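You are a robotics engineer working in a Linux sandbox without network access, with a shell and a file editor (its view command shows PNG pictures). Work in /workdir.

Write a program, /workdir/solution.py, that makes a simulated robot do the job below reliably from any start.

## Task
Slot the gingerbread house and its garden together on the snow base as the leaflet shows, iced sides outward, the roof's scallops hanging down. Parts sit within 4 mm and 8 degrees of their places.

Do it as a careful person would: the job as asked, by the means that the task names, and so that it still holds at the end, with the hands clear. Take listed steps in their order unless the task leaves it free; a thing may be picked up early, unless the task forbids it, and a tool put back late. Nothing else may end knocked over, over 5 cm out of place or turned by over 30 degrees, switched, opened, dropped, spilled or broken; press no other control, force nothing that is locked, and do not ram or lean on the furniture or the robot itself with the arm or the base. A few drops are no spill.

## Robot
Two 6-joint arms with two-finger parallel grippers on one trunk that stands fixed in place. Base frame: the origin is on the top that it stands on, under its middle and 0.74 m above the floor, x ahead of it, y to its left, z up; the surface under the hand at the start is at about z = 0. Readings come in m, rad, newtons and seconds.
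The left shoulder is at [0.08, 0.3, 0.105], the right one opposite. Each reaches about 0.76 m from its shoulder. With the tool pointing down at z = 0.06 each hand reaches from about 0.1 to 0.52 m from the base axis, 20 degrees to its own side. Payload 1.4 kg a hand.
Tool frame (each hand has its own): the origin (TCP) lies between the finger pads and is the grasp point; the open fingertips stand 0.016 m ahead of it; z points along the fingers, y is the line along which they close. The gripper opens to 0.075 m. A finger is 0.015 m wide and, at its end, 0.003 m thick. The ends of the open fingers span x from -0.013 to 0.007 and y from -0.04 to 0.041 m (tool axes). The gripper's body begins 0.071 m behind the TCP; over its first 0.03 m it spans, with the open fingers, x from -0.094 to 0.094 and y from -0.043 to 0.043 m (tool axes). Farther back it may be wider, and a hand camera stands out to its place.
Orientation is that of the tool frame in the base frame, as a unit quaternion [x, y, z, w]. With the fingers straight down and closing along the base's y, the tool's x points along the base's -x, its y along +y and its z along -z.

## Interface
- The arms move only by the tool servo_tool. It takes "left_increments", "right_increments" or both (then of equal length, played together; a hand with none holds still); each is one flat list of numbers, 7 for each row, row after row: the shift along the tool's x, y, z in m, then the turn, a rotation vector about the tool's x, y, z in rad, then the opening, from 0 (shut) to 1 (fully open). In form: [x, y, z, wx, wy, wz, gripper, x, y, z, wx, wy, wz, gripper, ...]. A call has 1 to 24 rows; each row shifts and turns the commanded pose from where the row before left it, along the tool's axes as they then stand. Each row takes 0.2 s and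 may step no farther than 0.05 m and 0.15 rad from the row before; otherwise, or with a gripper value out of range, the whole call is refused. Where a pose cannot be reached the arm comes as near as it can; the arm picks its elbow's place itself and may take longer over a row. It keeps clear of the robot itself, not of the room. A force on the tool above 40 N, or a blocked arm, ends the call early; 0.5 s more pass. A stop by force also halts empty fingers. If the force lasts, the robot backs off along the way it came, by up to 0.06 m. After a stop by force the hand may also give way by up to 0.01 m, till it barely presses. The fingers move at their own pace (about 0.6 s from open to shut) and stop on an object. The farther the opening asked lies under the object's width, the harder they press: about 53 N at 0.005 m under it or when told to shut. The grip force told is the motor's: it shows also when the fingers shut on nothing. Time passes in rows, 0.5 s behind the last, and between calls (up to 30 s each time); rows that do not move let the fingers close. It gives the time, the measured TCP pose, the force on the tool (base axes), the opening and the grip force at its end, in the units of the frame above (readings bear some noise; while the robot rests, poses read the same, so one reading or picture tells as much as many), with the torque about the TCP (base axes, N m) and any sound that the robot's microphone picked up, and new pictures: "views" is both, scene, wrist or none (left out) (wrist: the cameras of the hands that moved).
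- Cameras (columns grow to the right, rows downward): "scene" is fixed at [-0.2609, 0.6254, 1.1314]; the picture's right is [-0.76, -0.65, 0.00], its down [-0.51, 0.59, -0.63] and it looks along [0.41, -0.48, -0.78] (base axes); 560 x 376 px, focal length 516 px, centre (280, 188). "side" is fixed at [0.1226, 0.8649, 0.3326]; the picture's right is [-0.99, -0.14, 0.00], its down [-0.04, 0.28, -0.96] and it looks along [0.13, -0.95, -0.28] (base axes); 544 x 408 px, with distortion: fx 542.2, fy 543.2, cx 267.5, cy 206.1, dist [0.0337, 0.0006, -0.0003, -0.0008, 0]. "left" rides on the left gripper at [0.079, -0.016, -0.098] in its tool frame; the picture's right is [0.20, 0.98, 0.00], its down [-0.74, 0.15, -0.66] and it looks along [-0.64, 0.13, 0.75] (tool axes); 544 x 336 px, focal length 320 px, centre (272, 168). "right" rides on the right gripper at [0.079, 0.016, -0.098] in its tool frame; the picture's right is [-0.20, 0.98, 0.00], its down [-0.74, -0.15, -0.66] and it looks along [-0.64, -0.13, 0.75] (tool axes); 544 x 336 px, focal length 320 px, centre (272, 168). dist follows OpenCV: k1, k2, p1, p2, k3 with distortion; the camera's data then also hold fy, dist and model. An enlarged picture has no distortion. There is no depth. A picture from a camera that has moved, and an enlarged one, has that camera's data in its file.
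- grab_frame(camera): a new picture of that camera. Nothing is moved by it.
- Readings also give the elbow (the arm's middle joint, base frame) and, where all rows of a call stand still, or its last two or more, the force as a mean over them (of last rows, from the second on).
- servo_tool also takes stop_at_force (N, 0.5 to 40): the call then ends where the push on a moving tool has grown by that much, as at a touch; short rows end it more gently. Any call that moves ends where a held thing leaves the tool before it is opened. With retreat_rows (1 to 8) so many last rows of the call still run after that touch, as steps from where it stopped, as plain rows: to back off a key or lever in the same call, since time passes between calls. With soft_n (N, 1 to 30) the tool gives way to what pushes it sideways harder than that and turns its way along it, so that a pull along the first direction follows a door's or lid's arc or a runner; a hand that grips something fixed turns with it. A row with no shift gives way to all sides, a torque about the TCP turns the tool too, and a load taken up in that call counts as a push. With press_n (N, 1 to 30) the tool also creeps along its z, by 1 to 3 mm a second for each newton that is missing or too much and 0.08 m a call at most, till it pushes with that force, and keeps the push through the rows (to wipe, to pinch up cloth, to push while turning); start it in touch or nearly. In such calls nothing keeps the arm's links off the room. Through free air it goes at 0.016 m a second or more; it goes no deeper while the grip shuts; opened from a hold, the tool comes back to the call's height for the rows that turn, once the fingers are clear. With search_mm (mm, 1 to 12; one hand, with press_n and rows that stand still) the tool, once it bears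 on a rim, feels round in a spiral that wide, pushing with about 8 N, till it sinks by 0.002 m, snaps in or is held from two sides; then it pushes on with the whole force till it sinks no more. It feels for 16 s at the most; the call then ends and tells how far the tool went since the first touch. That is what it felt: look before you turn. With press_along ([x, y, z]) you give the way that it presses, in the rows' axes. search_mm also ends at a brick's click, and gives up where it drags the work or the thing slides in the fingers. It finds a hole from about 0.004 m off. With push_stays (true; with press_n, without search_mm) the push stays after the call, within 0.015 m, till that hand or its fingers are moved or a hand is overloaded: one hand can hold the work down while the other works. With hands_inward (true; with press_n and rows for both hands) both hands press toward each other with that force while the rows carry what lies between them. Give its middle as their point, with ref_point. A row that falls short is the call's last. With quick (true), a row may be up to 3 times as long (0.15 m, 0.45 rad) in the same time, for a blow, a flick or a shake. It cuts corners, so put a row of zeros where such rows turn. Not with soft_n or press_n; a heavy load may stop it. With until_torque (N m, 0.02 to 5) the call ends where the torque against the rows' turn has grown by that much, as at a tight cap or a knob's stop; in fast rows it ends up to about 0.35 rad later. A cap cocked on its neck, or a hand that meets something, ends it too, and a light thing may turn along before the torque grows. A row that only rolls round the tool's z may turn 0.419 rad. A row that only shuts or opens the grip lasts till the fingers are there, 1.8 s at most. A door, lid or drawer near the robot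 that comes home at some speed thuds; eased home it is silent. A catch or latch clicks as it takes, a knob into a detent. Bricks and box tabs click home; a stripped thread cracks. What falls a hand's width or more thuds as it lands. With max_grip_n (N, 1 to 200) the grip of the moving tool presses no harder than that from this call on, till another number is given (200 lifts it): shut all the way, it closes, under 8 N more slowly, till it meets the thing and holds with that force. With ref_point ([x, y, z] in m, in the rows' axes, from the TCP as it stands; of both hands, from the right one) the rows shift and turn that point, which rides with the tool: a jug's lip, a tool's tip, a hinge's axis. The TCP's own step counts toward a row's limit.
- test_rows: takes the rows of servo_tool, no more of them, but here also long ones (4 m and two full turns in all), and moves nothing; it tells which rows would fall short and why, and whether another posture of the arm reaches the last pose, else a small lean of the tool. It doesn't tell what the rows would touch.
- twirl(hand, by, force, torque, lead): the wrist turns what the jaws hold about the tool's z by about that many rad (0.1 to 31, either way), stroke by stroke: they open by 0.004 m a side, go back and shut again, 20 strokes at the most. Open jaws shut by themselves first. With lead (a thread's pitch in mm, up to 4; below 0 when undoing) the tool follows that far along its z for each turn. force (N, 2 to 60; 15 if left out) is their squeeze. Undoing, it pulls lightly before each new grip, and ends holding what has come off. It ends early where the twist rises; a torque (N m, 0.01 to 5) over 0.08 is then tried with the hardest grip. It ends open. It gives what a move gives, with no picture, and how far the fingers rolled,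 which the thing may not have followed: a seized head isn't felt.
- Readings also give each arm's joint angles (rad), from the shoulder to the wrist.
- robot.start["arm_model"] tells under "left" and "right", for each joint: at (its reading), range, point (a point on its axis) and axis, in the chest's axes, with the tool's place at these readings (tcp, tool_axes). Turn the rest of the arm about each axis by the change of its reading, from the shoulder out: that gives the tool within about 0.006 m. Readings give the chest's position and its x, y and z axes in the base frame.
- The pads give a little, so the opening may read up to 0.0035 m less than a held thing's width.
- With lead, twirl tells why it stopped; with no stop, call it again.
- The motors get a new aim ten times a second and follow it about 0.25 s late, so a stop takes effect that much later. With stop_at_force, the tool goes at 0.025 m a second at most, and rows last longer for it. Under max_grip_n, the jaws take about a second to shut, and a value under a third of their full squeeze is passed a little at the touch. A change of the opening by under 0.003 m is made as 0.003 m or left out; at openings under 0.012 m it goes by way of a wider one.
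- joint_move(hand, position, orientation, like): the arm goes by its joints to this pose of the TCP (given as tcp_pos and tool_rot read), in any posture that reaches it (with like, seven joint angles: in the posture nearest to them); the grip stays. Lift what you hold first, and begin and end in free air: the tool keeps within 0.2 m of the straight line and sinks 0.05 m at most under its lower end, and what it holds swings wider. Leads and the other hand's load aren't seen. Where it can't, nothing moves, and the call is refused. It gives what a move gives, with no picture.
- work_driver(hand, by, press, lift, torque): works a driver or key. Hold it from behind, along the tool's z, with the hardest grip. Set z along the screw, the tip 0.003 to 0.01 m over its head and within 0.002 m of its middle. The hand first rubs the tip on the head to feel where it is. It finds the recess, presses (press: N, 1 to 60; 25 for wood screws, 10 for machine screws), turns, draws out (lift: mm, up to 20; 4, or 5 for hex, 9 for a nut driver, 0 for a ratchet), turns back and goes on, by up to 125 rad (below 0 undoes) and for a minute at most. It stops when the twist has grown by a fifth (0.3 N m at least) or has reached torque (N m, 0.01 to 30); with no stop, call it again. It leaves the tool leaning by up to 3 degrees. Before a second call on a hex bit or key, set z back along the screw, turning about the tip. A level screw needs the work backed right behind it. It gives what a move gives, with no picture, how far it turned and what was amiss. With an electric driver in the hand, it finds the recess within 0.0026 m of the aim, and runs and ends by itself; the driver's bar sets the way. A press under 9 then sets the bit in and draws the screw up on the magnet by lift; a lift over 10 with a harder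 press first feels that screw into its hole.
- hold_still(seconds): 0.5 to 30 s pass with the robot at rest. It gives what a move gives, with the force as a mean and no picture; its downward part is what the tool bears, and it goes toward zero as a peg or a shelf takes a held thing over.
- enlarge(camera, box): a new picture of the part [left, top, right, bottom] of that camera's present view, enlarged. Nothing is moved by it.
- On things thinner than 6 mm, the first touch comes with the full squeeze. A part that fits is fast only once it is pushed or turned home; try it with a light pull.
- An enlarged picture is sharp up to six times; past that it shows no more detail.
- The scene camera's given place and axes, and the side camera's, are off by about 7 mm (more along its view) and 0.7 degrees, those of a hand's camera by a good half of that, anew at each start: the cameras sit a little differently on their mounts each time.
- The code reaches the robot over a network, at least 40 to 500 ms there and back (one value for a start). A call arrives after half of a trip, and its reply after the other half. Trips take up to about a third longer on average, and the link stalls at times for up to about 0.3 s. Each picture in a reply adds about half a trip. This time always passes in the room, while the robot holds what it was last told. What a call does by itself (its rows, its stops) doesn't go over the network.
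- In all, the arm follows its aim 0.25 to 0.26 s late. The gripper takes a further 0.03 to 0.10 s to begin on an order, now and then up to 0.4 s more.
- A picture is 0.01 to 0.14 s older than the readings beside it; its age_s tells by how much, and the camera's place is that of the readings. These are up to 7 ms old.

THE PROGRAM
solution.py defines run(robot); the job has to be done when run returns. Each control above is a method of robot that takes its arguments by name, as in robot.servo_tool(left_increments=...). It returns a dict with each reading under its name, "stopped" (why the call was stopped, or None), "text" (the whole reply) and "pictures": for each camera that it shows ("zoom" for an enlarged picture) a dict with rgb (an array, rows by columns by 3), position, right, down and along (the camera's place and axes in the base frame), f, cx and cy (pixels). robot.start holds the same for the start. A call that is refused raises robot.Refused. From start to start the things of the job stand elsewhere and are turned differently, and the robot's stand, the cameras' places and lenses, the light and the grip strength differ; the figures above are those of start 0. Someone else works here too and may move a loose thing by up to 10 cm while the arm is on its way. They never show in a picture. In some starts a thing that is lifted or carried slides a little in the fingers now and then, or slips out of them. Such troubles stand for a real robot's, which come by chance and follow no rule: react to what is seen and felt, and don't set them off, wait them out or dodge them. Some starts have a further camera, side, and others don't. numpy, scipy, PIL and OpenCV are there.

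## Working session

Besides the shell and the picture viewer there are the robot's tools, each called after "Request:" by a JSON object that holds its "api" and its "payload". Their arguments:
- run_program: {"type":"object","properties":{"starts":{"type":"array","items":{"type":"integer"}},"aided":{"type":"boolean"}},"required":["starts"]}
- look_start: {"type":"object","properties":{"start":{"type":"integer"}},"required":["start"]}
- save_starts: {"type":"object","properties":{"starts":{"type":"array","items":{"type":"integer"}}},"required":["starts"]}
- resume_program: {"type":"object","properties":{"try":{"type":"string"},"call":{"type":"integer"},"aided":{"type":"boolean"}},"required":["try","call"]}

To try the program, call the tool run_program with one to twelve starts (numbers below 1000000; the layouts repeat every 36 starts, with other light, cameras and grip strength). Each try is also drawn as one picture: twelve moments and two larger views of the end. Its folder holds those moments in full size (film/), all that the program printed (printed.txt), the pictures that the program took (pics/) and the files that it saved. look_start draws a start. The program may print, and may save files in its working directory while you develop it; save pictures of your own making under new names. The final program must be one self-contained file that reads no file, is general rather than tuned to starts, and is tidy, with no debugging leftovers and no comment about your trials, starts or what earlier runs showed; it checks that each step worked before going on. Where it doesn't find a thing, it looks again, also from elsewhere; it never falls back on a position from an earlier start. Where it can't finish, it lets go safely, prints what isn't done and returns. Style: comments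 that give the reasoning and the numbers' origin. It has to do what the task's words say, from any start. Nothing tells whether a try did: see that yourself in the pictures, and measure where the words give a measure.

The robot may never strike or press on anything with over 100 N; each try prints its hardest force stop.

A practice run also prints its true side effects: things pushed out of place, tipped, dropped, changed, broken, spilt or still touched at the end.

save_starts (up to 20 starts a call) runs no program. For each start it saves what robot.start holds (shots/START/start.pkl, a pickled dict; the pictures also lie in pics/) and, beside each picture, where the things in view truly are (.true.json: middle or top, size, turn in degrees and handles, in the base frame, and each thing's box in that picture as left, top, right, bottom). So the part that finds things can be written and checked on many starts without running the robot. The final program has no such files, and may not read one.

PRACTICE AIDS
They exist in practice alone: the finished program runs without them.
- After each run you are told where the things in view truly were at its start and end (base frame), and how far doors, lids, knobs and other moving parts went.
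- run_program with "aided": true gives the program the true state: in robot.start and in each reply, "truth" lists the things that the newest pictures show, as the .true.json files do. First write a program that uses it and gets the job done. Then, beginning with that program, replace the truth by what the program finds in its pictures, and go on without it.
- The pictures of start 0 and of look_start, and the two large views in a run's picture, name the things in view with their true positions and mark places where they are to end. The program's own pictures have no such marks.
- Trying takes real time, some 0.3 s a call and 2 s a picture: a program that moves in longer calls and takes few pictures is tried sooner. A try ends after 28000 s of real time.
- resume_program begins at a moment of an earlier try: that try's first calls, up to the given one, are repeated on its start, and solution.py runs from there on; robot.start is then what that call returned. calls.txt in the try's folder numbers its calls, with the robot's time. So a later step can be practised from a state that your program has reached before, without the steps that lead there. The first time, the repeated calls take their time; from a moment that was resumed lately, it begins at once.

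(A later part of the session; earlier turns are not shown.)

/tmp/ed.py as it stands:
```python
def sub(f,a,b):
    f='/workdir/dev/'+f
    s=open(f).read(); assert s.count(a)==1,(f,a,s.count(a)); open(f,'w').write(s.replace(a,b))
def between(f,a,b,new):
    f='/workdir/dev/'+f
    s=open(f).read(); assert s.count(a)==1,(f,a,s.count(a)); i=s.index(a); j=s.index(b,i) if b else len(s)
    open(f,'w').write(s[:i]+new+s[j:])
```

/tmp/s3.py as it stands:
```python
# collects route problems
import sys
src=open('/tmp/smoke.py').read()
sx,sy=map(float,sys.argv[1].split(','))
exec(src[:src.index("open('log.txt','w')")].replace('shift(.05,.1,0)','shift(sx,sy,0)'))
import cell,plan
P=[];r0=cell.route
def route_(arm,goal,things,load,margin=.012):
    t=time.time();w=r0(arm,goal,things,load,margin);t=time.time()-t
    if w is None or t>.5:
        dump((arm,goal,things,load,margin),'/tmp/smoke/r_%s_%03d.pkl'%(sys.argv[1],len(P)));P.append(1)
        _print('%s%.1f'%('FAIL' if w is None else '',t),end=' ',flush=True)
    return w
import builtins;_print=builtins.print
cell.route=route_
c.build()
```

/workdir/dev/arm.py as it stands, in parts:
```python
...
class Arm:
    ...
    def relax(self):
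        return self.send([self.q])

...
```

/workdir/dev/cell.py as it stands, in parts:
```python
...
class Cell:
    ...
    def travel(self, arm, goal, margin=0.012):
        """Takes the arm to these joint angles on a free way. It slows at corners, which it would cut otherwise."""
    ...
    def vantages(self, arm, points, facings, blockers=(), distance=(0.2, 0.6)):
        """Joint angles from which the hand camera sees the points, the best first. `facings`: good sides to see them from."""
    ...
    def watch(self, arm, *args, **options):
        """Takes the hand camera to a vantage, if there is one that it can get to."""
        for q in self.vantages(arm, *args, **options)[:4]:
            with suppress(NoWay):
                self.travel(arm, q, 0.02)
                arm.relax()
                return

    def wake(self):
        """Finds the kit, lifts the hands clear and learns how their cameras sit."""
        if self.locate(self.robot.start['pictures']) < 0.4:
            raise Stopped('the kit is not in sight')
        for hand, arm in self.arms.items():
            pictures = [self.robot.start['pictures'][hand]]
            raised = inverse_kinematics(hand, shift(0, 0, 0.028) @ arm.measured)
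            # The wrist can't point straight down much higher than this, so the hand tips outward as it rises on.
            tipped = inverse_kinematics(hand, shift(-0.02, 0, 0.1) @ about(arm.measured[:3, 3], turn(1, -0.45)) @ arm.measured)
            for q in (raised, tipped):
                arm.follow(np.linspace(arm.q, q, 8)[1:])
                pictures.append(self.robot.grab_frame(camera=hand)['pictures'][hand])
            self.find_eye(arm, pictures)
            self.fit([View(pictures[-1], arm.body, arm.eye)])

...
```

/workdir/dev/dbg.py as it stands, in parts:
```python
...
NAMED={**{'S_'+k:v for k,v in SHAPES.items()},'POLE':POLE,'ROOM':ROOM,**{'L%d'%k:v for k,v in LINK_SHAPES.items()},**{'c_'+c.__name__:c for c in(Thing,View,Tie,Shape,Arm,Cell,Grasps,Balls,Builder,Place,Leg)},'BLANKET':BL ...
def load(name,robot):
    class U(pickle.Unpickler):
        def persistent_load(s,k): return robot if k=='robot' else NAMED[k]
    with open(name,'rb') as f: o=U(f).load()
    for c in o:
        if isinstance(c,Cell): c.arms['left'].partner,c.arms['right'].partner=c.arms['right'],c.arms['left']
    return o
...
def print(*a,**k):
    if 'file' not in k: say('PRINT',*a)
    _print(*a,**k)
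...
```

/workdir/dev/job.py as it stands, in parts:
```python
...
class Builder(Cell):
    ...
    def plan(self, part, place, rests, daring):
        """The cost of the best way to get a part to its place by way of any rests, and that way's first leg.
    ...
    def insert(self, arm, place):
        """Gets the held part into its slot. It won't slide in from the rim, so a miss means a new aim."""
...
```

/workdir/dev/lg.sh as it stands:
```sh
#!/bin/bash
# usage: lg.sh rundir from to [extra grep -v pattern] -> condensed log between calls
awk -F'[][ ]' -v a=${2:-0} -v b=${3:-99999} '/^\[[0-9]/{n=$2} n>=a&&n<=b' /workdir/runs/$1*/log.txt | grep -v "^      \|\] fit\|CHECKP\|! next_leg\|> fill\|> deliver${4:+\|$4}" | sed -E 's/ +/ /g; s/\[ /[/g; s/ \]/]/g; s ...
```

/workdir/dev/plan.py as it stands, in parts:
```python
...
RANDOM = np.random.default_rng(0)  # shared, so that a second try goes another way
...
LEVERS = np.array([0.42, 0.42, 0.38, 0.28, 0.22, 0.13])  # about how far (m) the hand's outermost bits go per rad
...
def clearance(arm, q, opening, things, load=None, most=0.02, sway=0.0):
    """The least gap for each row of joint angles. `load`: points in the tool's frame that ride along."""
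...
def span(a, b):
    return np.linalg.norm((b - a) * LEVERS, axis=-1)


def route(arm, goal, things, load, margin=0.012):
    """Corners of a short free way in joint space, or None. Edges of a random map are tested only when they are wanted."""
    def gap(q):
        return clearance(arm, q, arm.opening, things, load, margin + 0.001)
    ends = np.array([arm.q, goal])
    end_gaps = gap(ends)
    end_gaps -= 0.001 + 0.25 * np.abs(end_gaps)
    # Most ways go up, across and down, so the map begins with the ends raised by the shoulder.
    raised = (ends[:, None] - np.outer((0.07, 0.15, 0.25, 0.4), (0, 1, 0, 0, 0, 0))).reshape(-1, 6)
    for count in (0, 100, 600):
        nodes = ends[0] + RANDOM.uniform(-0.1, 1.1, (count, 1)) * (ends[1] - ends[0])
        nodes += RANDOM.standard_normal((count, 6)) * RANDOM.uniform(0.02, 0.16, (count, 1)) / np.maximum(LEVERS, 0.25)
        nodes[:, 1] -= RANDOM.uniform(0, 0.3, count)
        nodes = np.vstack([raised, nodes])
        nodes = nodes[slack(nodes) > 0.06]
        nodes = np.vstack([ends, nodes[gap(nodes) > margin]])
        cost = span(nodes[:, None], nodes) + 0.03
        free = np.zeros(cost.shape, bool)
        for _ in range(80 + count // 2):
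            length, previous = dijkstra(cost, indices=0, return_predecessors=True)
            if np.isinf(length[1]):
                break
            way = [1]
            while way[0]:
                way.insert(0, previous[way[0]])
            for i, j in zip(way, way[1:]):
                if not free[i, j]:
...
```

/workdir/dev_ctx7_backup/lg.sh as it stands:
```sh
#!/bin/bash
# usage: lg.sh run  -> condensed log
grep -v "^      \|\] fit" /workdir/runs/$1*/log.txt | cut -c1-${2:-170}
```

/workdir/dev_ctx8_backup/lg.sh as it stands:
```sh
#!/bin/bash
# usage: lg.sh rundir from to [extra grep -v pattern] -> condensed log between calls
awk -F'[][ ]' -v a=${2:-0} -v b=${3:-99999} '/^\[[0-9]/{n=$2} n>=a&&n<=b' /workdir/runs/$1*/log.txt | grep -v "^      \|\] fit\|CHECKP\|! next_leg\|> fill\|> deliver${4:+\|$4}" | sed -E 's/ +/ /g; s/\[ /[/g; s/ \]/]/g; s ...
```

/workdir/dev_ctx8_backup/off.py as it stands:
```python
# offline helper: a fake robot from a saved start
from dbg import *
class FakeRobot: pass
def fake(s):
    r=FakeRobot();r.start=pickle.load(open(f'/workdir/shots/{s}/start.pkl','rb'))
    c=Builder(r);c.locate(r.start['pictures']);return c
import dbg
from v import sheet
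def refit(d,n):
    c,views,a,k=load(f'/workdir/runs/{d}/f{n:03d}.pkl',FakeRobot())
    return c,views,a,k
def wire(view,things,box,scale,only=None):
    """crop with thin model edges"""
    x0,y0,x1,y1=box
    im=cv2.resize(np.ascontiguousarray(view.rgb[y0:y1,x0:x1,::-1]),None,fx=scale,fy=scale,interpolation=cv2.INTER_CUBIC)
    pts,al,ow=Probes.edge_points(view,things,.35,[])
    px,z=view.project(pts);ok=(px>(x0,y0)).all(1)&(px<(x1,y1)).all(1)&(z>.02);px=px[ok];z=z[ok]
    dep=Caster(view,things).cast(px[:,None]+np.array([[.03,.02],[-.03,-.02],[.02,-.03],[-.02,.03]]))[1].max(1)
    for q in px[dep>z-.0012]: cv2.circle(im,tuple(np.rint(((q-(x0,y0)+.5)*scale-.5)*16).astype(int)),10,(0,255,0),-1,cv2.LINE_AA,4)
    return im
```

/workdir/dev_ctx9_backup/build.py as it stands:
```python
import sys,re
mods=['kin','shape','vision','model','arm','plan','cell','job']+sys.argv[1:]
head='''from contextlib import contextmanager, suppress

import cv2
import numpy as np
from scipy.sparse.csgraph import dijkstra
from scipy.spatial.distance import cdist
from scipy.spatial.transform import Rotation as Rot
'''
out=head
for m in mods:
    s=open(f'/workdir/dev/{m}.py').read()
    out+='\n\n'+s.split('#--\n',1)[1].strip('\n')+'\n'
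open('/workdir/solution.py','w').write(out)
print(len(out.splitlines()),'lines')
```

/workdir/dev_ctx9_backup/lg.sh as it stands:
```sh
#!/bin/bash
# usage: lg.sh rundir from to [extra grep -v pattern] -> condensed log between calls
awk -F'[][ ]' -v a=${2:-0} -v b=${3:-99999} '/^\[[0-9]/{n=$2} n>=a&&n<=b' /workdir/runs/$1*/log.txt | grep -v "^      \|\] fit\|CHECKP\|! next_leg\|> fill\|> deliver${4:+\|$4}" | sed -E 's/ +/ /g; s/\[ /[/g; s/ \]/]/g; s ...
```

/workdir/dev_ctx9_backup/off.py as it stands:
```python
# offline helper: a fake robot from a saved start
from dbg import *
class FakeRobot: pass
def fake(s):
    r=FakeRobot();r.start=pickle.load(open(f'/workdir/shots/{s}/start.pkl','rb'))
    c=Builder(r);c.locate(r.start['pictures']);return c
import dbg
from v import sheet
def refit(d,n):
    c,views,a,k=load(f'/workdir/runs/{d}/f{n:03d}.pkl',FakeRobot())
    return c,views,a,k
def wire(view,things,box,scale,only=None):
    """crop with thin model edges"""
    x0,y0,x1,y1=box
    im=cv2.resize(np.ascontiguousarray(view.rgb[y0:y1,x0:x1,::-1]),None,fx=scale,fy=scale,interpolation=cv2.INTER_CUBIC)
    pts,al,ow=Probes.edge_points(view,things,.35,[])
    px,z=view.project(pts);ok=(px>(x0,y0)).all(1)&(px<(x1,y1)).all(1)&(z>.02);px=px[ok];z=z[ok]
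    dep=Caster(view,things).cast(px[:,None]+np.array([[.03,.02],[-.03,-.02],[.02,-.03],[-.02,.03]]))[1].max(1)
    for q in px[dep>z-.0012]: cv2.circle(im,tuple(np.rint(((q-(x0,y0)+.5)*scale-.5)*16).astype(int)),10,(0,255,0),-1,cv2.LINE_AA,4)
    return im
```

```bash
cd /tmp/smoke; cat > /tmp/s4.py <<'E'
import sys,glob,warnings; sys.path.insert(0,'/workdir/dev'); warnings.simplefilter('ignore')
from off import *
import plan,builtins
NAMED['x']=None
files=sorted(glob.glob('/tmp/smoke/r_*.pkl'))[int(sys.argv[1])::2]
for f in files:
    arm,goal,things,load_,margin=load(f,FakeRobot())
    g=clearance(arm,np.array([arm.q,goal]),arm.opening,things,load_)*1e3
    t=time.time();w=plan.route(arm,goal,things,load_,margin)
    builtins.print(f[-14:-4],arm.hand[0],'L' if load_ is not None else '-',(arm.q*57.3).astype(int),(goal*57.3).astype(int),g,margin,'FAIL' if w is None else '%d %.2f'%(len(w),span(w[1:],w[:-1]).sum()),'%.1fs'%(time.time()-t),flush=True)
E
cat > /tmp/e6.py <<'E'
import sys; sys.path.insert(0,'/tmp')
from ed import *
between('plan.py','    # Most ways go up, across and down','        nodes = nodes[slack','''    # Most ways go up, across and down, so each map has the ends raised by the shoulder, and drawn in by the elbow.
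    lifts = np.array([(0, -up, bend * up, -0.5 * bend * up, 0, 0) for up in (0.07, 0.15, 0.3, 0.5, 0.8) for bend in (0, 0.7)])
    # Short ways are tried first. A large map has too many of those, so small ones are drawn again and again.
    for count in (0, *[25] * 6, *[60] * 6):
        nodes = ends[0] + RANDOM.uniform(-0.1, 1.1, (count, 1)) * (ends[1] - ends[0])
        nodes += RANDOM.standard_normal((count, 6)) * RANDOM.uniform(0.02, 0.16, (count, 1)) / np.maximum(LEVERS, 0.25)
        nodes[:, 1] -= RANDOM.uniform(0, 0.5, count)
        nodes = np.vstack([*(ends[:, None] + lifts * (RANDOM.uniform(0.5, 1.3, lifts.shape) if count else 1)), nodes])
''')
sub('plan.py','for _ in range(80 + count // 2):','for _ in range(150):')
E
cp /workdir/dev/plan.py /tmp/plan_old.py; python3 /tmp/e6.py; export OPENBLAS_NUM_THREADS=1; (python3 /tmp/s4.py 0 >/tmp/o1.txt 2>&1 & python3 /tmp/s4.py 1 > /tmp/o2.txt 2>&1; wait); cat /tmp/o1.txt /tmp/o2.txt | sed -E 's/ +/ /g; s/\[ /[/g'| sort
```

```text
/r_0,0_000 r L [21 41 56 82 90 -68] [5 32 69 77 89 95] [13.9 13.8] 0.012 4 0.74 1.2s
/r_0,0_001 l - [0 -25 111 63 90 0] [82 -17 124 26 149 92] [20. 20.] 0.02 3 1.24 0.6s
/r_0,0_002 l - [82 -17 124 26 149 92] [0 -25 111 63 90 0] [20. 20.] 0.02 4 1.33 0.8s
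/r_0,0_003 l - [82 -17 124 26 149 92] [0 -25 111 63 90 0] [20. 20.] 0.02 4 1.33 0.7s
/r_0,0_004 r L [13 17 102 67 119 -74] [72 29 84 63 120 -93] [14.3 14.6] 0.012 4 0.74 0.4s
/r_0,0_005 r L [-18 21 90 64 75 101] [64 24 85 70 105 -85] [14.3 10.5] 0.012 4 1.00 0.4s
/r_0,0_006 l - [0 -25 83 63 90 0] [90 -24 126 61 121 76] [20. 20.] 0.02 FAIL 20.0s
/r_0,0_007 l - [0 -25 83 63 90 0] [88 -56 150 48 124 95] [20. 20.] 0.02 FAIL 16.0s
/r_0,0_008 l - [0 -25 83 63 90 0] [93 -61 150 56 124 105] [20. 20.] 0.02 FAIL 11.0s
/r_0,0_009 l - [0 -25 83 63 90 0] [99 -38 136 65 126 86] [20. 20.] 0.02 FAIL 19.6s
/r_0,0_010 l - [0 -25 111 63 90 0] [83 -30 142 24 111 51] [20. 20.] 0.02 4 0.81 1.1s
05,0.1_000 r L [-6 20 99 73 117 -63] [74 16 104 67 119 -72] [14.3 13.9] 0.012 5 0.96 0.7s
05,0.1_001 r L [-6 20 99 73 117 -63] [74 16 104 67 119 -72] [14.3 13.9] 0.012 5 0.96 0.7s
05,0.1_002 r L [-6 20 99 73 117 -63] [74 16 104 67 119 -72] [14.3 13.9] 0.012 5 0.96 0.7s
05,0.1_003 r L [-6 20 99 73 117 -63] [74 16 104 67 119 -72] [14.3 13.9] 0.012 5 0.96 0.7s
05,0.1_004 r L [-5 20 97 74 117 -62] [75 15 103 68 119 -72] [14.3 13.9] 0.012 5 0.96 0.7s
05,0.1_005 r L [-36 17 96 63 75 99] [64 0 115 64 105 -85] [14.3 10.5] 0.012 3 1.21 0.5s
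05,0.1_006 l - [0 -25 111 63 90 0] [88 11 93 46 115 75] [20. 20.] 0.02 4 0.81 2.8s
05,0.1_007 l - [88 11 93 46 115 75] [0 -25 111 63 90 0] [20. 20.] 0.02 3 0.86 1.8s
05,0.1_008 l - [0 -25 111 63 90 0] [95 -49 151 32 116 87] [20. 20.] 0.02 4 1.11 6.1s
05,0.1_009 l - [0 -25 111 63 90 0] [89 -55 153 34 108 60] [20. 20.] 0.02 4 0.90 4.4s
05,0.1_010 l - [0 -25 111 63 90 0] [105 -40 137 49 118 57] [20. 20.] 0.02 4 1.00 1.5s
05,0.1_011 l - [105 -40 137 49 118 57] [0 -25 111 63 90 0] [20. 20.] 0.02 4 0.97 1.4s
```

```bash
cd /workdir/dev; cat > /tmp/e7.py <<'E'
import sys; sys.path.insert(0,'/tmp')
from ed import *
between('cell.py','        for q in self.vantages(arm, *args, **options)[:4]:','    def wake(self):','''        q = self.vantages(arm, *args, **options)
        for _ in range(3):
            if len(q):
                with suppress(NoWay):
                    self.travel(arm, q[0], 0.02)
                    return arm.relax()
                q = q[span(q, q[0]) > 0.25]

''')
E
python3 /tmp/e7.py; cd /tmp/smoke; rm -f r_*; export OPENBLAS_NUM_THREADS=1; (python3 /tmp/s3.py 0,-0.05 >/tmp/o1.txt 2>&1 & python3 /tmp/s3.py 0,0 > /tmp/o2.txt 2>&1; wait); cat /tmp/o1.txt; echo; cat /tmp/o2.txt; cd /workdir/dev; python3 build.py dbg x
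```

```text
0.9 0.6 0.6 1.0 0.9 0.8 2.2 9.0 3.1 
0.5 1.2 1.0 0.6 0.7 0.6 6.7 3.4 0.5 2215 lines
```

Request:
{"api": "run_program", "payload": {"starts": [0,1,2,16,6,7]}}

```text
start 0: the program ran to its end; ended at 2734 s after 1388 calls; force stops 0; side effects: gb chimney broken; picture: runs/054_start0/film.png
truly, at the start (base frame, m): gingerbread side wall middle [0.24, 0.25, 0.047], turned -90.0 degrees; gingerbread side wall middle [0.31, 0.25, 0.047], turned -90.0 degrees; gingerbread door gable middle [0.4, -0.2, 0.071], turned -90.0 degrees; gingerbread window gable middle [0.475, -0.2, 0.071], turned -90.0 degrees; gingerbread roof panel middle [0.39, 0.25, 0.045], turned -90.0 degrees; gingerbread roof panel middle [0.465, 0.25, 0.045], turned -90.0 degrees; gingerbread ridge strip middle [0.3, 0.392, 0.026], turned -90.0 degrees; gingerbread chimney middle [0.29, -0.421, 0.01], turned -2.0 degrees; gumdrop middle [0.371, -0.233, 0.02], turned -55.0 degrees; peppermint stick middle [0.385, -0.345, 0.042], turned -90.0 degrees; gingerbread fence middle [0.24, -0.155, 0.03], turned -90.0 degrees; gumdrop middle [0.486, -0.354, 0.02], turned -74.0 degrees; peppermint stick middle [0.455, -0.345, 0.042], turned -90.0 degrees; gingerbread fence middle [0.24, -0.245, 0.03], turned -90.0 degrees; gingerbread fir tree middle [0.32, -0.155, 0.05], turned -90.0 degrees; gingerbread man middle [0.32, -0.24, 0.047], turned -90.0 degrees
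truly, at the end (base frame, m): gingerbread side wall middle [0.394, -0.019, 0.052], turned 0.0 degrees; gingerbread side wall middle [0.394, 0.071, 0.052], turned -180.0 degrees; gingerbread door gable middle [0.342, 0.026, 0.086], turned -90.0 degrees; gingerbread window gable middle [0.446, 0.026, 0.086], turned 90.0 degrees; gingerbread roof panel middle [0.394, 0.067, 0.106], turned -180.0 degrees; gingerbread roof panel middle [0.394, -0.015, 0.106], turned 0.0 degrees; gingerbread ridge strip middle [0.393, 0.027, 0.14], turned -90.0 degrees; gingerbread chimney middle [7.449, -0.768, -60.74], turned -3.0 degrees; gumdrop middle [0.425, 0.027, 0.152], turned -38.0 degrees; peppermint stick middle [0.302, 0.05, 0.047], turned -15.0 degrees; gingerbread fence middle [0.206, -0.155, 0.011], turned -90.0 degrees; gumdrop middle [0.362, 0.027, 0.152], turned 29.0 degrees; peppermint stick middle [0.302, -0.001, 0.047], turned 179.0 degrees; gingerbread fence middle [0.238, 0.085, 0.035], turned -90.0 degrees; gingerbread fir tree middle [0.287, 0.096, 0.055], turned -90.0 degrees; gingerbread man middle [0.288, -0.047, 0.052], turned -90.0 degrees
chimney: the chimney is not where it should be
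chimney: no part was found that a hand can take there
left fence: the part could not be put anywhere
left fence: the fence is not where it should be
right fence: no part was found that a hand can take there
chimney: no part was found that a hand can take there
right fence: no part was found that a hand can take there
chimney: no part was found that a hand can take there
right fence: no part was found that a hand can take there
chimney: no part was found that a hand can take there
right fence: no part was found that a hand can take there
Not done: chimney, right fence

start 1: the program ran to its end; ended at 2298 s after 1176 calls; force stops 0; side effects: none; picture: runs/054_start1/film.png
truly, at the start (base frame, m): gingerbread side wall middle [0.24, 0.25, 0.047], turned -90.0 degrees; gingerbread side wall middle [0.31, 0.25, 0.047], turned -90.0 degrees; gingerbread door gable middle [0.4, -0.2, 0.071], turned -90.0 degrees; gingerbread window gable middle [0.475, -0.2, 0.071], turned -90.0 degrees; gingerbread roof panel middle [0.39, 0.25, 0.045], turned -90.0 degrees; gingerbread roof panel middle [0.465, 0.25, 0.045], turned -90.0 degrees; gingerbread ridge strip middle [0.3, 0.392, 0.026], turned -90.0 degrees; gingerbread chimney middle [0.22, -0.331, 0.027], turned 45.0 degrees; gumdrop middle [0.278, -0.219, 0.02], turned -85.0 degrees; peppermint stick middle [0.385, -0.345, 0.042], turned -90.0 degrees; gingerbread fence middle [0.24, -0.155, 0.03], turned -90.0 degrees; gumdrop middle [0.367, -0.204, 0.02], turned 131.0 degrees; peppermint stick middle [0.455, -0.345, 0.042], turned -90.0 degrees; gingerbread fence middle [0.24, -0.245, 0.03], turned -90.0 degrees; gingerbread fir tree middle [0.32, -0.155, 0.05], turned -90.0 degrees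; gingerbread man middle [0.32, -0.24, 0.047], turned -90.0 degrees
truly, at the end (base frame, m): gingerbread side wall middle [0.395, -0.02, 0.052], turned 0.0 degrees; gingerbread side wall middle [0.395, 0.07, 0.052], turned 180.0 degrees; gingerbread door gable middle [0.342, 0.026, 0.086], turned -90.0 degrees; gingerbread window gable middle [0.447, 0.026, 0.086], turned 90.0 degrees; gingerbread roof panel middle [0.394, 0.067, 0.106], turned 180.0 degrees; gingerbread roof panel middle [0.394, -0.015, 0.106], turned 0.0 degrees; gingerbread ridge strip middle [0.394, 0.027, 0.14], turned -90.0 degrees; gingerbread chimney middle [0.394, 0.026, 0.159], turned -1.0 degrees; gumdrop middle [0.363, 0.027, 0.152], turned 44.0 degrees; peppermint stick middle [0.302, 0.05, 0.047], turned -15.0 degrees; gingerbread fence middle [0.238, 0.085, 0.035], turned -90.0 degrees; gumdrop middle [0.425, 0.027, 0.152], turned -59.0 degrees; peppermint stick middle [0.302, -0.001, 0.047], turned 180.0 degrees; gingerbread fence middle [0.238, -0.036, 0.035], turned -90.0 degrees; gingerbread fir tree middle [0.288, 0.096, 0.055], turned -90.0 degrees; gingerbread man middle [0.288, -0.048, 0.052], turned -90.0 degrees
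left roof: the part has moved
front gumdrop: no free way
The house and its garden stand.

start 2: the program ran to its end; ended at 951 s after 507 calls; force stops 0; side effects: none; picture: runs/054_start2/film.png
truly, at the start (base frame, m): gingerbread side wall middle [0.19, 0.15, 0.047], turned -90.0 degrees; gingerbread side wall middle [0.26, 0.15, 0.047], turned -90.0 degrees; gingerbread door gable middle [0.35, -0.3, 0.071], turned -90.0 degrees; gingerbread window gable middle [0.429, -0.293, 0.071], turned -90.0 degrees; gingerbread roof panel middle [0.34, 0.15, 0.045], turned -90.0 degrees; gingerbread roof panel middle [0.415, 0.15, 0.045], turned -90.0 degrees; gingerbread ridge strip middle [0.25, 0.292, 0.026], turned -90.0 degrees; gingerbread chimney middle [0.285, -0.472, 0.027], turned -79.0 degrees; gumdrop middle [0.238, -0.348, 0.02], turned -142.0 degrees; peppermint stick middle [0.335, -0.445, 0.042], turned -90.0 degrees; gingerbread fence middle [0.19, -0.255, 0.03], turned -90.0 degrees; gumdrop middle [0.302, -0.287, 0.02], turned -14.0 degrees; peppermint stick middle [0.405, -0.445, 0.042], turned -90.0 degrees; gingerbread fence middle [0.19, -0.345, 0.03], turned -90.0 degrees; gingerbread fir tree middle [0.27, -0.255, 0.05], turned -90.0 degrees; gingerbread man middle [0.27, -0.34, 0.047], turned -90.0 degrees
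truly, at the end (base frame, m): gingerbread side wall middle [0.345, -0.03, 0.052], turned -180.0 degrees; gingerbread side wall middle [0.345, -0.12, 0.052], turned 0.0 degrees; gingerbread door gable middle [0.35, -0.3, 0.071], turned -90.0 degrees; gingerbread window gable middle [0.397, -0.074, 0.086], turned 90.0 degrees; gingerbread roof panel middle [0.34, 0.15, 0.045], turned -90.0 degrees; gingerbread roof panel middle [0.415, 0.15, 0.045], turned -90.0 degrees; gingerbread ridge strip middle [0.25, 0.292, 0.026], turned -90.0 degrees; gingerbread chimney middle [0.285, -0.472, 0.027], turned -79.0 degrees; gumdrop middle [0.238, -0.348, 0.02], turned -142.0 degrees; peppermint stick middle [0.335, -0.445, 0.042], turned -90.0 degrees; gingerbread fence middle [0.19, -0.255, 0.03], turned -90.0 degrees; gumdrop middle [0.302, -0.287, 0.02], turned -14.0 degrees; peppermint stick middle [0.405, -0.445, 0.042], turned -90.0 degrees; gingerbread fence middle [0.19, -0.345, 0.03], turned -90.0 degrees; gingerbread fir tree middle [0.27, -0.255, 0.05], turned -90.0 degrees; gingerbread man middle [0.27, -0.34, 0.047], turned -90.0 degrees
window gable: the part has moved
window gable: the part could not be put anywhere
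window gable: the window is not where it should be
CAP

start 16: the program ran to its end; ended at 1663 s after 1044 calls; force stops 0; side effects: none; picture: runs/054_start16/film.png
truly, at the start (base frame, m): gingerbread side wall middle [0.24, 0.3, 0.047], turned -90.0 degrees; gingerbread side wall middle [0.31, 0.3, 0.047], turned -90.0 degrees; gingerbread door gable middle [0.4, -0.15, 0.071], turned -90.0 degrees; gingerbread window gable middle [0.475, -0.15, 0.071], turned -90.0 degrees; gingerbread roof panel middle [0.39, 0.3, 0.045], turned -90.0 degrees; gingerbread roof panel middle [0.465, 0.3, 0.045], turned -90.0 degrees; gingerbread ridge strip middle [0.3, 0.442, 0.026], turned -90.0 degrees; gingerbread chimney middle [0.183, -0.124, 0.01], turned 86.0 degrees; gumdrop middle [0.49, -0.354, 0.011], turned 12.0 degrees; peppermint stick middle [0.385, -0.295, 0.042], turned -90.0 degrees; gingerbread fence middle [0.24, -0.105, 0.03], turned -90.0 degrees; gumdrop middle [0.363, -0.247, 0.02], turned -12.0 degrees; peppermint stick middle [0.455, -0.295, 0.042], turned -90.0 degrees; gingerbread fence middle [0.24, -0.195, 0.03], turned -90.0 degrees; gingerbread fir tree middle [0.32, -0.105, 0.05], turned -90.0 degrees; gingerbread man middle [0.32, -0.19, 0.047], turned -90.0 degrees
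truly, at the end (base frame, m): gingerbread side wall middle [0.394, 0.029, 0.052], turned 0.0 degrees; gingerbread side wall middle [0.394, 0.119, 0.052], turned -180.0 degrees; gingerbread door gable middle [0.342, 0.074, 0.086], turned -90.0 degrees; gingerbread window gable middle [0.446, 0.074, 0.086], turned 90.0 degrees; gingerbread roof panel middle [0.392, 0.115, 0.106], turned -180.0 degrees; gingerbread roof panel middle [0.395, 0.033, 0.106], turned 0.0 degrees; gingerbread ridge strip middle [0.393, 0.073, 0.14], turned -90.0 degrees; gingerbread chimney middle [0.393, 0.074, 0.159], turned -90.0 degrees; gumdrop middle [0.362, 0.073, 0.152], turned 95.0 degrees; peppermint stick middle [0.302, 0.049, 0.047], turned 180.0 degrees; gingerbread fence middle [0.238, 0.015, 0.035], turned -90.0 degrees; gumdrop middle [0.424, 0.073, 0.152], turned -15.0 degrees; peppermint stick middle [0.302, 0.101, 0.047], turned -30.0 degrees; gingerbread fence middle [0.238, 0.134, 0.035], turned -90.0 degrees; gingerbread fir tree middle [0.288, 0.147, 0.055], turned -90.0 degrees; gingerbread man middle [0.288, 0.003, 0.052], turned -90.0 degrees
The house and its garden stand.

start 6: the program ran to its end; ended at 2181 s after 1279 calls; force stops 0; side effects: none; picture: runs/054_start6/film.png
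truly, at the start (base frame, m): gingerbread side wall middle [0.24, 0.25, 0.047], turned -90.0 degrees; gingerbread side wall middle [0.31, 0.25, 0.047], turned -90.0 degrees; gingerbread door gable middle [0.4, -0.2, 0.071], turned -90.0 degrees; gingerbread window gable middle [0.475, -0.2, 0.071], turned -90.0 degrees; gingerbread roof panel middle [0.39, 0.25, 0.045], turned -90.0 degrees; gingerbread roof panel middle [0.465, 0.25, 0.045], turned -90.0 degrees; gingerbread ridge strip middle [0.3, 0.392, 0.026], turned -90.0 degrees; gingerbread chimney middle [0.452, -0.31, 0.027], turned -139.0 degrees; gumdrop middle [0.201, -0.137, 0.011], turned 70.0 degrees; peppermint stick middle [0.385, -0.345, 0.042], turned -90.0 degrees; gingerbread fence middle [0.24, -0.155, 0.03], turned -90.0 degrees; gumdrop middle [0.28, -0.121, 0.02], turned 37.0 degrees; peppermint stick middle [0.455, -0.345, 0.042], turned -90.0 degrees; gingerbread fence middle [0.24, -0.245, 0.03], turned -90.0 degrees; gingerbread fir tree middle [0.32, -0.155, 0.05], turned -90.0 degrees; gingerbread man middle [0.32, -0.24, 0.047], turned -90.0 degrees
truly, at the end (base frame, m): gingerbread side wall middle [0.396, -0.019, 0.052], turned 0.0 degrees; gingerbread side wall middle [0.395, 0.071, 0.052], turned -180.0 degrees; gingerbread door gable middle [0.343, 0.026, 0.086], turned -90.0 degrees; gingerbread window gable middle [0.447, 0.026, 0.086], turned 90.0 degrees; gingerbread roof panel middle [0.395, 0.067, 0.106], turned -180.0 degrees; gingerbread roof panel middle [0.394, -0.015, 0.106], turned 0.0 degrees; gingerbread ridge strip middle [0.397, 0.027, 0.14], turned -90.0 degrees; gingerbread chimney middle [0.397, 0.027, 0.159], turned -90.0 degrees; gumdrop middle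 [0.371, 0.029, 0.154], turned 94.0 degrees; peppermint stick middle [0.302, 0.051, 0.047], turned -150.0 degrees; gingerbread fence middle [0.238, -0.035, 0.035], turned -90.0 degrees; gumdrop middle [0.428, 0.028, 0.152], turned -34.0 degrees; peppermint stick middle [0.302, -0.001, 0.047], turned 179.0 degrees; gingerbread fence middle [0.238, 0.085, 0.035], turned -90.0 degrees; gingerbread fir tree middle [0.288, 0.097, 0.055], turned -90.0 degrees; gingerbread man middle [0.288, -0.048, 0.052], turned -90.0 degrees
front gumdrop: out of reach
front gumdrop: out of reach
front gumdrop: out of reach
front gumdrop: out of reach
front gumdrop: the hand is held up
left fence: the hand is held up
front gumdrop: out of reach
front gumdrop: out of reach
front gumdrop: out of reach
front gumdrop: out of reach
front gumdrop: out of reach
front gumdrop: out of reach
The house and its garden stand.

start 7: the program ran to its end; ended at 1373 s after 869 calls; force stops 0; side effects: none; picture: runs/054_start7/film.png
truly, at the start (base frame, m): gingerbread side wall middle [0.24, 0.25, 0.047], turned -90.0 degrees; gingerbread side wall middle [0.31, 0.25, 0.047], turned -90.0 degrees; gingerbread door gable middle [0.4, -0.2, 0.071], turned -90.0 degrees; gingerbread window gable middle [0.475, -0.2, 0.071], turned -90.0 degrees; gingerbread roof panel middle [0.39, 0.25, 0.045], turned -90.0 degrees; gingerbread roof panel middle [0.465, 0.25, 0.045], turned -90.0 degrees; gingerbread ridge strip middle [0.3, 0.392, 0.026], turned -90.0 degrees; gingerbread chimney middle [0.178, -0.19, 0.01], turned 81.0 degrees; gumdrop middle [0.359, -0.208, 0.02], turned 23.0 degrees; peppermint stick middle [0.385, -0.345, 0.042], turned -90.0 degrees; gingerbread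 fence middle [0.24, -0.155, 0.03], turned -90.0 degrees; gumdrop middle [0.276, -0.183, 0.02], turned -109.0 degrees; peppermint stick middle [0.455, -0.345, 0.042], turned -90.0 degrees; gingerbread fence middle [0.24, -0.245, 0.03], turned -90.0 degrees; gingerbread fir tree middle [0.32, -0.155, 0.05], turned -90.0 degrees; gingerbread man middle [0.32, -0.24, 0.047], turned -90.0 degrees
truly, at the end (base frame, m): gingerbread side wall middle [0.395, -0.02, 0.052], turned 0.0 degrees; gingerbread side wall middle [0.394, 0.07, 0.052], turned -180.0 degrees; gingerbread door gable middle [0.342, 0.024, 0.086], turned -90.0 degrees; gingerbread window gable middle [0.447, 0.025, 0.086], turned 90.0 degrees; gingerbread roof panel middle [0.395, 0.065, 0.106], turned -180.0 degrees; gingerbread roof panel middle [0.394, -0.016, 0.106], turned 0.0 degrees; gingerbread ridge strip middle [0.3, 0.392, 0.026], turned -90.0 degrees; gingerbread chimney middle [0.178, -0.19, 0.01], turned 81.0 degrees; gumdrop middle [0.359, -0.208, 0.02], turned 23.0 degrees; peppermint stick middle [0.302, 0.05, 0.047], turned -165.0 degrees; gingerbread fence middle [0.238, 0.084, 0.035], turned -90.0 degrees; gumdrop middle [0.276, -0.183, 0.02], turned -109.0 degrees; peppermint stick middle [0.302, -0.001, 0.047], turned 179.0 degrees; gingerbread fence middle [0.238, -0.036, 0.035], turned -90.0 degrees; gingerbread fir tree middle [0.288, 0.096, 0.055], turned -90.0 degrees; gingerbread man middle [0.288, -0.047, 0.052], turned -90.0 degrees
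ridge: no part was found that a hand can take there
ridge: no part was found that a hand can take there
ridge: no part was found that a hand can take there
ridge: no part was found that a hand can take there
Not done: ridge, back gumdrop, front gumdrop, chimney
```

```bash
cd /workdir; grep "=====" runs/054_start0/log.txt | tr '\n' ' ' | sed 's/=====//g'; echo; a=$(grep -m1 "===== chimney" runs/054_start0/log.txt | sed -E 's/^\[([0-9]+).*/\1/'); dev/lg.sh 054_start0 $a $((a+45)) | head -30
```

```text
[41 52]  left wall [104 213]  right wall [159 305]  window gable [293 546]  door gable [352 650]  left roof [444 853]  right roof [488 923]  ridge [539 1007]  back gumdrop [636 1216]  front gumdrop [735 1386]  chimney [842 1654]  left stick [892 1755]  right stick [937 1829]  tree [990 1936]  man [1046 2051]  left fence [1220 2534]  right fence [1239 2574]  chimney [1262 2645]  right fence [1278 2680]  chimney [1316 2778]  right fence [1332 2811]  chimney [1370 2902]  right fence 
735 > inspect (3) right tcp [343.5 30.7 183.5] [-178.7 -30.3 -15.4] open 32.2 F0.1 
735 ===== chimney
735 WARN Gimbal lock detected. Setting third angle to zero since it is not possible to uniquely determine all angles. 1980
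735 > next_leg (0) chimney right [290.4 -402.5 10.1] [-9.6 89.8 -101.9] -> rest [310. -322. 19.] [90. 90. 0.] grasp [-11.6 0. 10.9] [0. 75. 0.] w20
743 > approach (8) right tcp [288.8 -405.4 47.4] [-179.4 15.3 87.4] open 32.2 F0.1 
749 REPLY None ['heard: crash']
749 > pinch (1) right tcp [289.2 -412.3 20.2] [-179.2 15.8 87.3] open 20.5 F0.1 0.10
751 > pinch (1) right tcp [289.1 -412.5 20.5] [-179.2 15.8 87.3] open 19.4 F0.0 0.00
753 > pinch (1) right tcp [289.1 -412.5 20.3] [-179.2 15.8 87.3] open 18.5 F0.0 0.00
755 > pinch (1) right tcp [289.3 -412.6 20.6] [-179.3 15.8 87.3] open 18.5 F0.0 0.00
757 > pinch (1) right tcp [289.4 -412.6 20.7] [-179.3 15.8 87.3] open 18.5 F0.1 0.10
759 > pinch (1) right tcp [289.4 -412.7 20.8] [-179.3 15.8 87.3] open 18.5 F0.0 0.00
760 ! take Lost ['chimney'] 
762 PRINT chimney: the chimney is not where it should be
768 WARN Gimbal lock detected. Setting third angle to zero since it is not possible to uniquely determine all angles. 1590
768 > spot (0) chimney 0.60 [292.4 -402.4 9.9] [85.4 90. 0.]
775 > spot (0) chimney 0.69 [290.7 -402.3 9.8] [-15.1 89. -108.3]
775 polish 124 chimney 0.33 x2 [290.7 -402.3 9.8] [-15.1 89. -108.3]
775 > spot (0) chimney 0.57 [300. -414.7 9.9] [-164.3 90. 0.]
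```

```bash
cd /workdir; a=$(grep -m1 "===== left fence" runs/054_start0/log.txt | sed -E 's/^\[([0-9]+).*/\1/'); dev/lg.sh 054_start0 $a $((a+110)) | head -50
```

```text
1046 polish 192 man 0.71 x1 [287.2 -47.4 16.8] [0.3 0.3 0.8]
1046 > confirm (8) man [287.2 -47.4 16.8] [0.3 0.3 0.8] 
1046 > inspect (11) right tcp [302.1 -114.1 132.3] [-176.2 18.2 -63.1] open 20.9 F0.0 
1046 ===== left fence
1046 > next_leg (0) left fence right [240. -155. 12.] [0. 0. 0.] -> left fence [238. 85. 17.] [0. 0. 0.] grasp [-0. -0. 31.] [-180. 0. -90.] w7
1050 > approach (4) right tcp [239.8 -154.8 74.4] [179.8 0.4 -89.7] open 20.9 F0.1 
1054 > pinch (1) right tcp [240.4 -153.6 43.3] [-179.2 0.1 -90.4] open 6.8 F6.1 6.10
1054 > take (4) right tcp [240.4 -153.6 43.3] [-179.2 0.1 -90.4] open 6.8 F6.1 
1055 > lift (1) right tcp [239.7 -154.2 66.1] [-179.2 0. -90.4] open 6.8 F6.0 
1059 ! bring Stopped ['out of reach'] 
1060 ! bring Stopped ['out of reach'] 
1061 ! bring Stopped ['out of reach'] 
1068 ! bring Stopped ['out of reach'] 
1069 ! deliver Stopped ['the part could not be put anywhere'] 
1071 PRINT left fence: the part could not be put anywhere
1071 > next_leg (0) left fence right [242.9 -155. 21.5] [0.2 0.2 0.3] -> left fence [238. 85. 17.] [0. 0. 0.] grasp [-0. -0. 31.] [-180. 0. -90.] w7
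1076 > likeness (0) fence [242.9 -155. 21.5] [0.2 0.2 0.3] -0.04
1076 > approach (5) right tcp [242.7 -155. 84.1] [179.8 0.1 -89.7] open 20.9 F0.0 
1079 > pinch (1) right tcp [243. -155. 51.4] [179.8 0.2 -90.1] open 7.4 F0.2 0.20
1081 > pinch (1) right tcp [243.2 -155.2 51.8] [179.8 0.1 -90.1] open 6.7 F0.1 0.10
1083 > pinch (1) right tcp [243.2 -155.2 51.8] [179.8 0.1 -90.1] open 7.4 F0.1 0.10
1085 > pinch (1) right tcp [243.3 -155.2 51.8] [179.8 0.1 -90.1] open 6.7 F0.1 0.10
1087 > pinch (1) right tcp [243.2 -155.2 52.] [179.8 0.1 -90.1] open 7.2 F0.0 0.00
1089 > pinch (1) right tcp [243.4 -155.1 52.] [179.8 0.1 -90.1] open 6.3 F0.0 0.00
1090 ! take Lost ['fence'] 
1092 PRINT left fence: the fence is not where it should be
1099 > spot (0) fence 0.68 [224.7 -149.4 12.5] [-0.3 -90. 0.]
1105 > spot (0) fence 0.76 [225.3 -150.4 12.5] [-3.5 -90. 0.]
1105 polish 201 fence 0.32 x2 [225.3 -150.4 12.5] [-3.5 -90. 0.]
1105 > spot (0) fence 0.67 [208.4 -132.5 12.5] [146.8 90. 0.]
1111 > spot (0) fence 0.82 [226. -149.6 12.5] [-0.4 -90. 0.]
1111 polish 204 fence 0.34 x2 [226. -149.6 12.5] [-0.4 -90. 0.]
1111 > spot (0) fence 0.69 [206.4 -144.5 12.5] [134.5 90. 0.]
1119 > spot (0) fence 0.83 [226.2 -157. 12.5] [0.5 -90. 0.]
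1119 polish 207 fence 0.34 x2 [226.2 -157. 12.5] [0.5 -90. 0.]
1119 > spot (0) fence 0.67 [193.4 -156.7 12.5] [80.1 90. 0.]
1126 > spot (0) fence 0.83 [225.9 -149.5 12.5] [1.8 -90. 0.]
1126 polish 210 fence 0.47 x2 [227.9 -154. 14.6] [179.9 -83.9 -176.]
1126 > find (34) fence [227.9 -154. 14.6] [179.9 -83.9 -176.] True
1126 > next_leg (34) left fence right [240. -245. 12.] [0. 0. 0.] -> left fence [238. 85. 17.] [0. 0. 0.] grasp [-0. -0. 31.] [-180. 0. -90.] w7
1131 > approach (5) right tcp [239.9 -244.2 71.7] [179.6 -0.4 -89.7] open 21.2 F0.0 
1135 > pinch (1) right tcp [240.1 -244.6 42.5] [-179.1 -0.7 -90.5] open 7.0 F1.5 1.50
1137 > pinch (1) right tcp [239.9 -244.6 42.2] [-179.2 -0.7 -90.5] open 6.8 F5.1 5.10
1137 > take (6) right tcp [239.9 -244.6 42.2] [-179.2 -0.7 -90.5] open 6.8 F5.1 
1138 > lift (1) right tcp [239.1 -244.7 65.5] [-179.2 -0.7 -90.4] open 6.8 F5.1 
1142 ! bring Stopped ['out of reach'] 
1147 ! bring Stopped ['out of reach'] 
1156 > look (3) r tips [2.3 -1.1 24.8 2. -1.1 25.3] rot [0.5 -0.7 0.3] F4.7 f[2.4 1.8 0.9] 0.68
1156 > bring (9) r tips [2.3 -1.1 24.8 2. -1.1 25.3] rot [0.5 -0.7 0.3] F4.7 f[2.4 1.8 0.9] 
```

```bash
cd /workdir/runs; python3 - <<'E'
import pickle,glob
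L=pickle.load(open('052_start5/calls.pkl','rb'))
print([(n,[x for x in k if 'incr' in x]) for n,name,k,r in L if 'max_grip_n' in k][:2])
import numpy as np
for d in ('054_start0','054_start2','054_start6'):
    L=pickle.load(open(d+'/calls.pkl','rb'));c=0
    for n,name,k,r in L:
        if 'out of reach' in r['text']:
            h='left' if 'left_increments' in k else 'right';c+=1
            if c<7: print(d[-6:],n,h,len(k[h+'_increments'])//7,[l[:210] for l in r['text'].splitlines() if 'out of reach' in l],np.round(np.array(r[h+'_joint angles'])*57.3),r[h+'_tcp_pos'])
E
```

```text
[(73, ['right_increments']), (75, ['right_increments'])]
start0 1059 left 24 ['left hand out of reach, approached as far as the arm can: row 19 (row 19: the arm would meet the other arm; short by 0.005 m and 0.017 rad)'] [ 51. -60.   0. 123.  43.  61.  29.] [0.09, 0.1034, 0.3122]
start0 1060 left 24 ['left hand out of reach, approached as far as the arm can: row 1 (row 1: the arm would meet the other arm; short by 0.005 m and 0.017 rad)'] [ 51. -60.   0. 123.  43.  61.  30.] [0.0902, 0.1034, 0.312]
start0 1061 left 24 ['left hand out of reach, approached as far as the arm can: row 1 (row 1: the arm would meet the other arm; short by 0.009 m and 0.017 rad)'] [ 51. -60.   0. 123.  43.  61.  30.] [0.0902, 0.1033, 0.3119]
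start0 1068 left 24 ['left hand out of reach, approached as far as the arm can: row 8 (row 8: the arm would meet the other arm; short by 0.006 m and 0.017 rad)'] [ 61. -17.   0. 100.  46.  78.  77.] [0.1629, -0.0423, 0.3019]
start0 1142 left 24 ['left hand out of reach, approached as far as the arm can: row 16 (row 16: the arm would meet the other arm; short by 0.018 m and 0.087 rad)'] [ 78. -41.   0. 112.  39.  84.  40.] [0.0711, 0.0275, 0.3239]
start0 1147 left 24 ['left hand out of reach, approached as far as the arm can: row 21 (row 21: the arm would meet the other arm; short by 0.01 m and 0.052 rad)'] [ 30. -35.   0.  87.  59.  74.  37.] [0.2143, 0.1248, 0.4087]
start6 640 left 1 ["left hand out of reach, approached as far as the arm can: row 1 (row 1: the arm would meet the robot's body; short by 0.004 m and 0.017 rad)"] [ 90.  43.   0.  73.  65. 122. -88.] [0.1826, -0.1429, 0.0538]
start6 680 left 6 ["left hand out of reach, approached as far as the arm can: row 2 (row 2: the arm would meet the robot's body; short by 0.003 m and 0.0 rad)"] [ 89.  45.   0.  74.  62. 122. -89.] [0.1952, -0.1438, 0.0357]
start6 682 left 4 ["left hand out of reach, approached as far as the arm can: row 1 (row 1: the arm would meet the robot's body; short by 0.016 m and 0.035 rad)"] [ 89.  45.   0.  74.  62. 122. -89.] [0.1948, -0.1445, 0.0374]
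start6 684 left 24 ["left hand out of reach, approached as far as the arm can: row 1 (row 1: the arm would meet the robot's body; short by 0.017 m and 0.035 rad)"] [ 89.  45.   0.  74.  62. 122. -89.] [0.1943, -0.1451, 0.0382]
start6 1104 left 1 ["left hand out of reach, approached as far as the arm can: row 1 (row 1: the arm would meet the robot's body; short by 0.009 m and 0.052 rad)"] [ 91.  42.   0.  72.  66. 122. -88.] [0.1791, -0.1452, 0.0671]
start6 1106 left 3 ["left hand out of reach, approached as far as the arm can: row 1 (row 1: the arm would meet the robot's body; short by 0.018 m and 0.035 rad)"] [ 91.  42.   0.  72.  66. 122. -88.] [0.1791, -0.1456, 0.0671]
```

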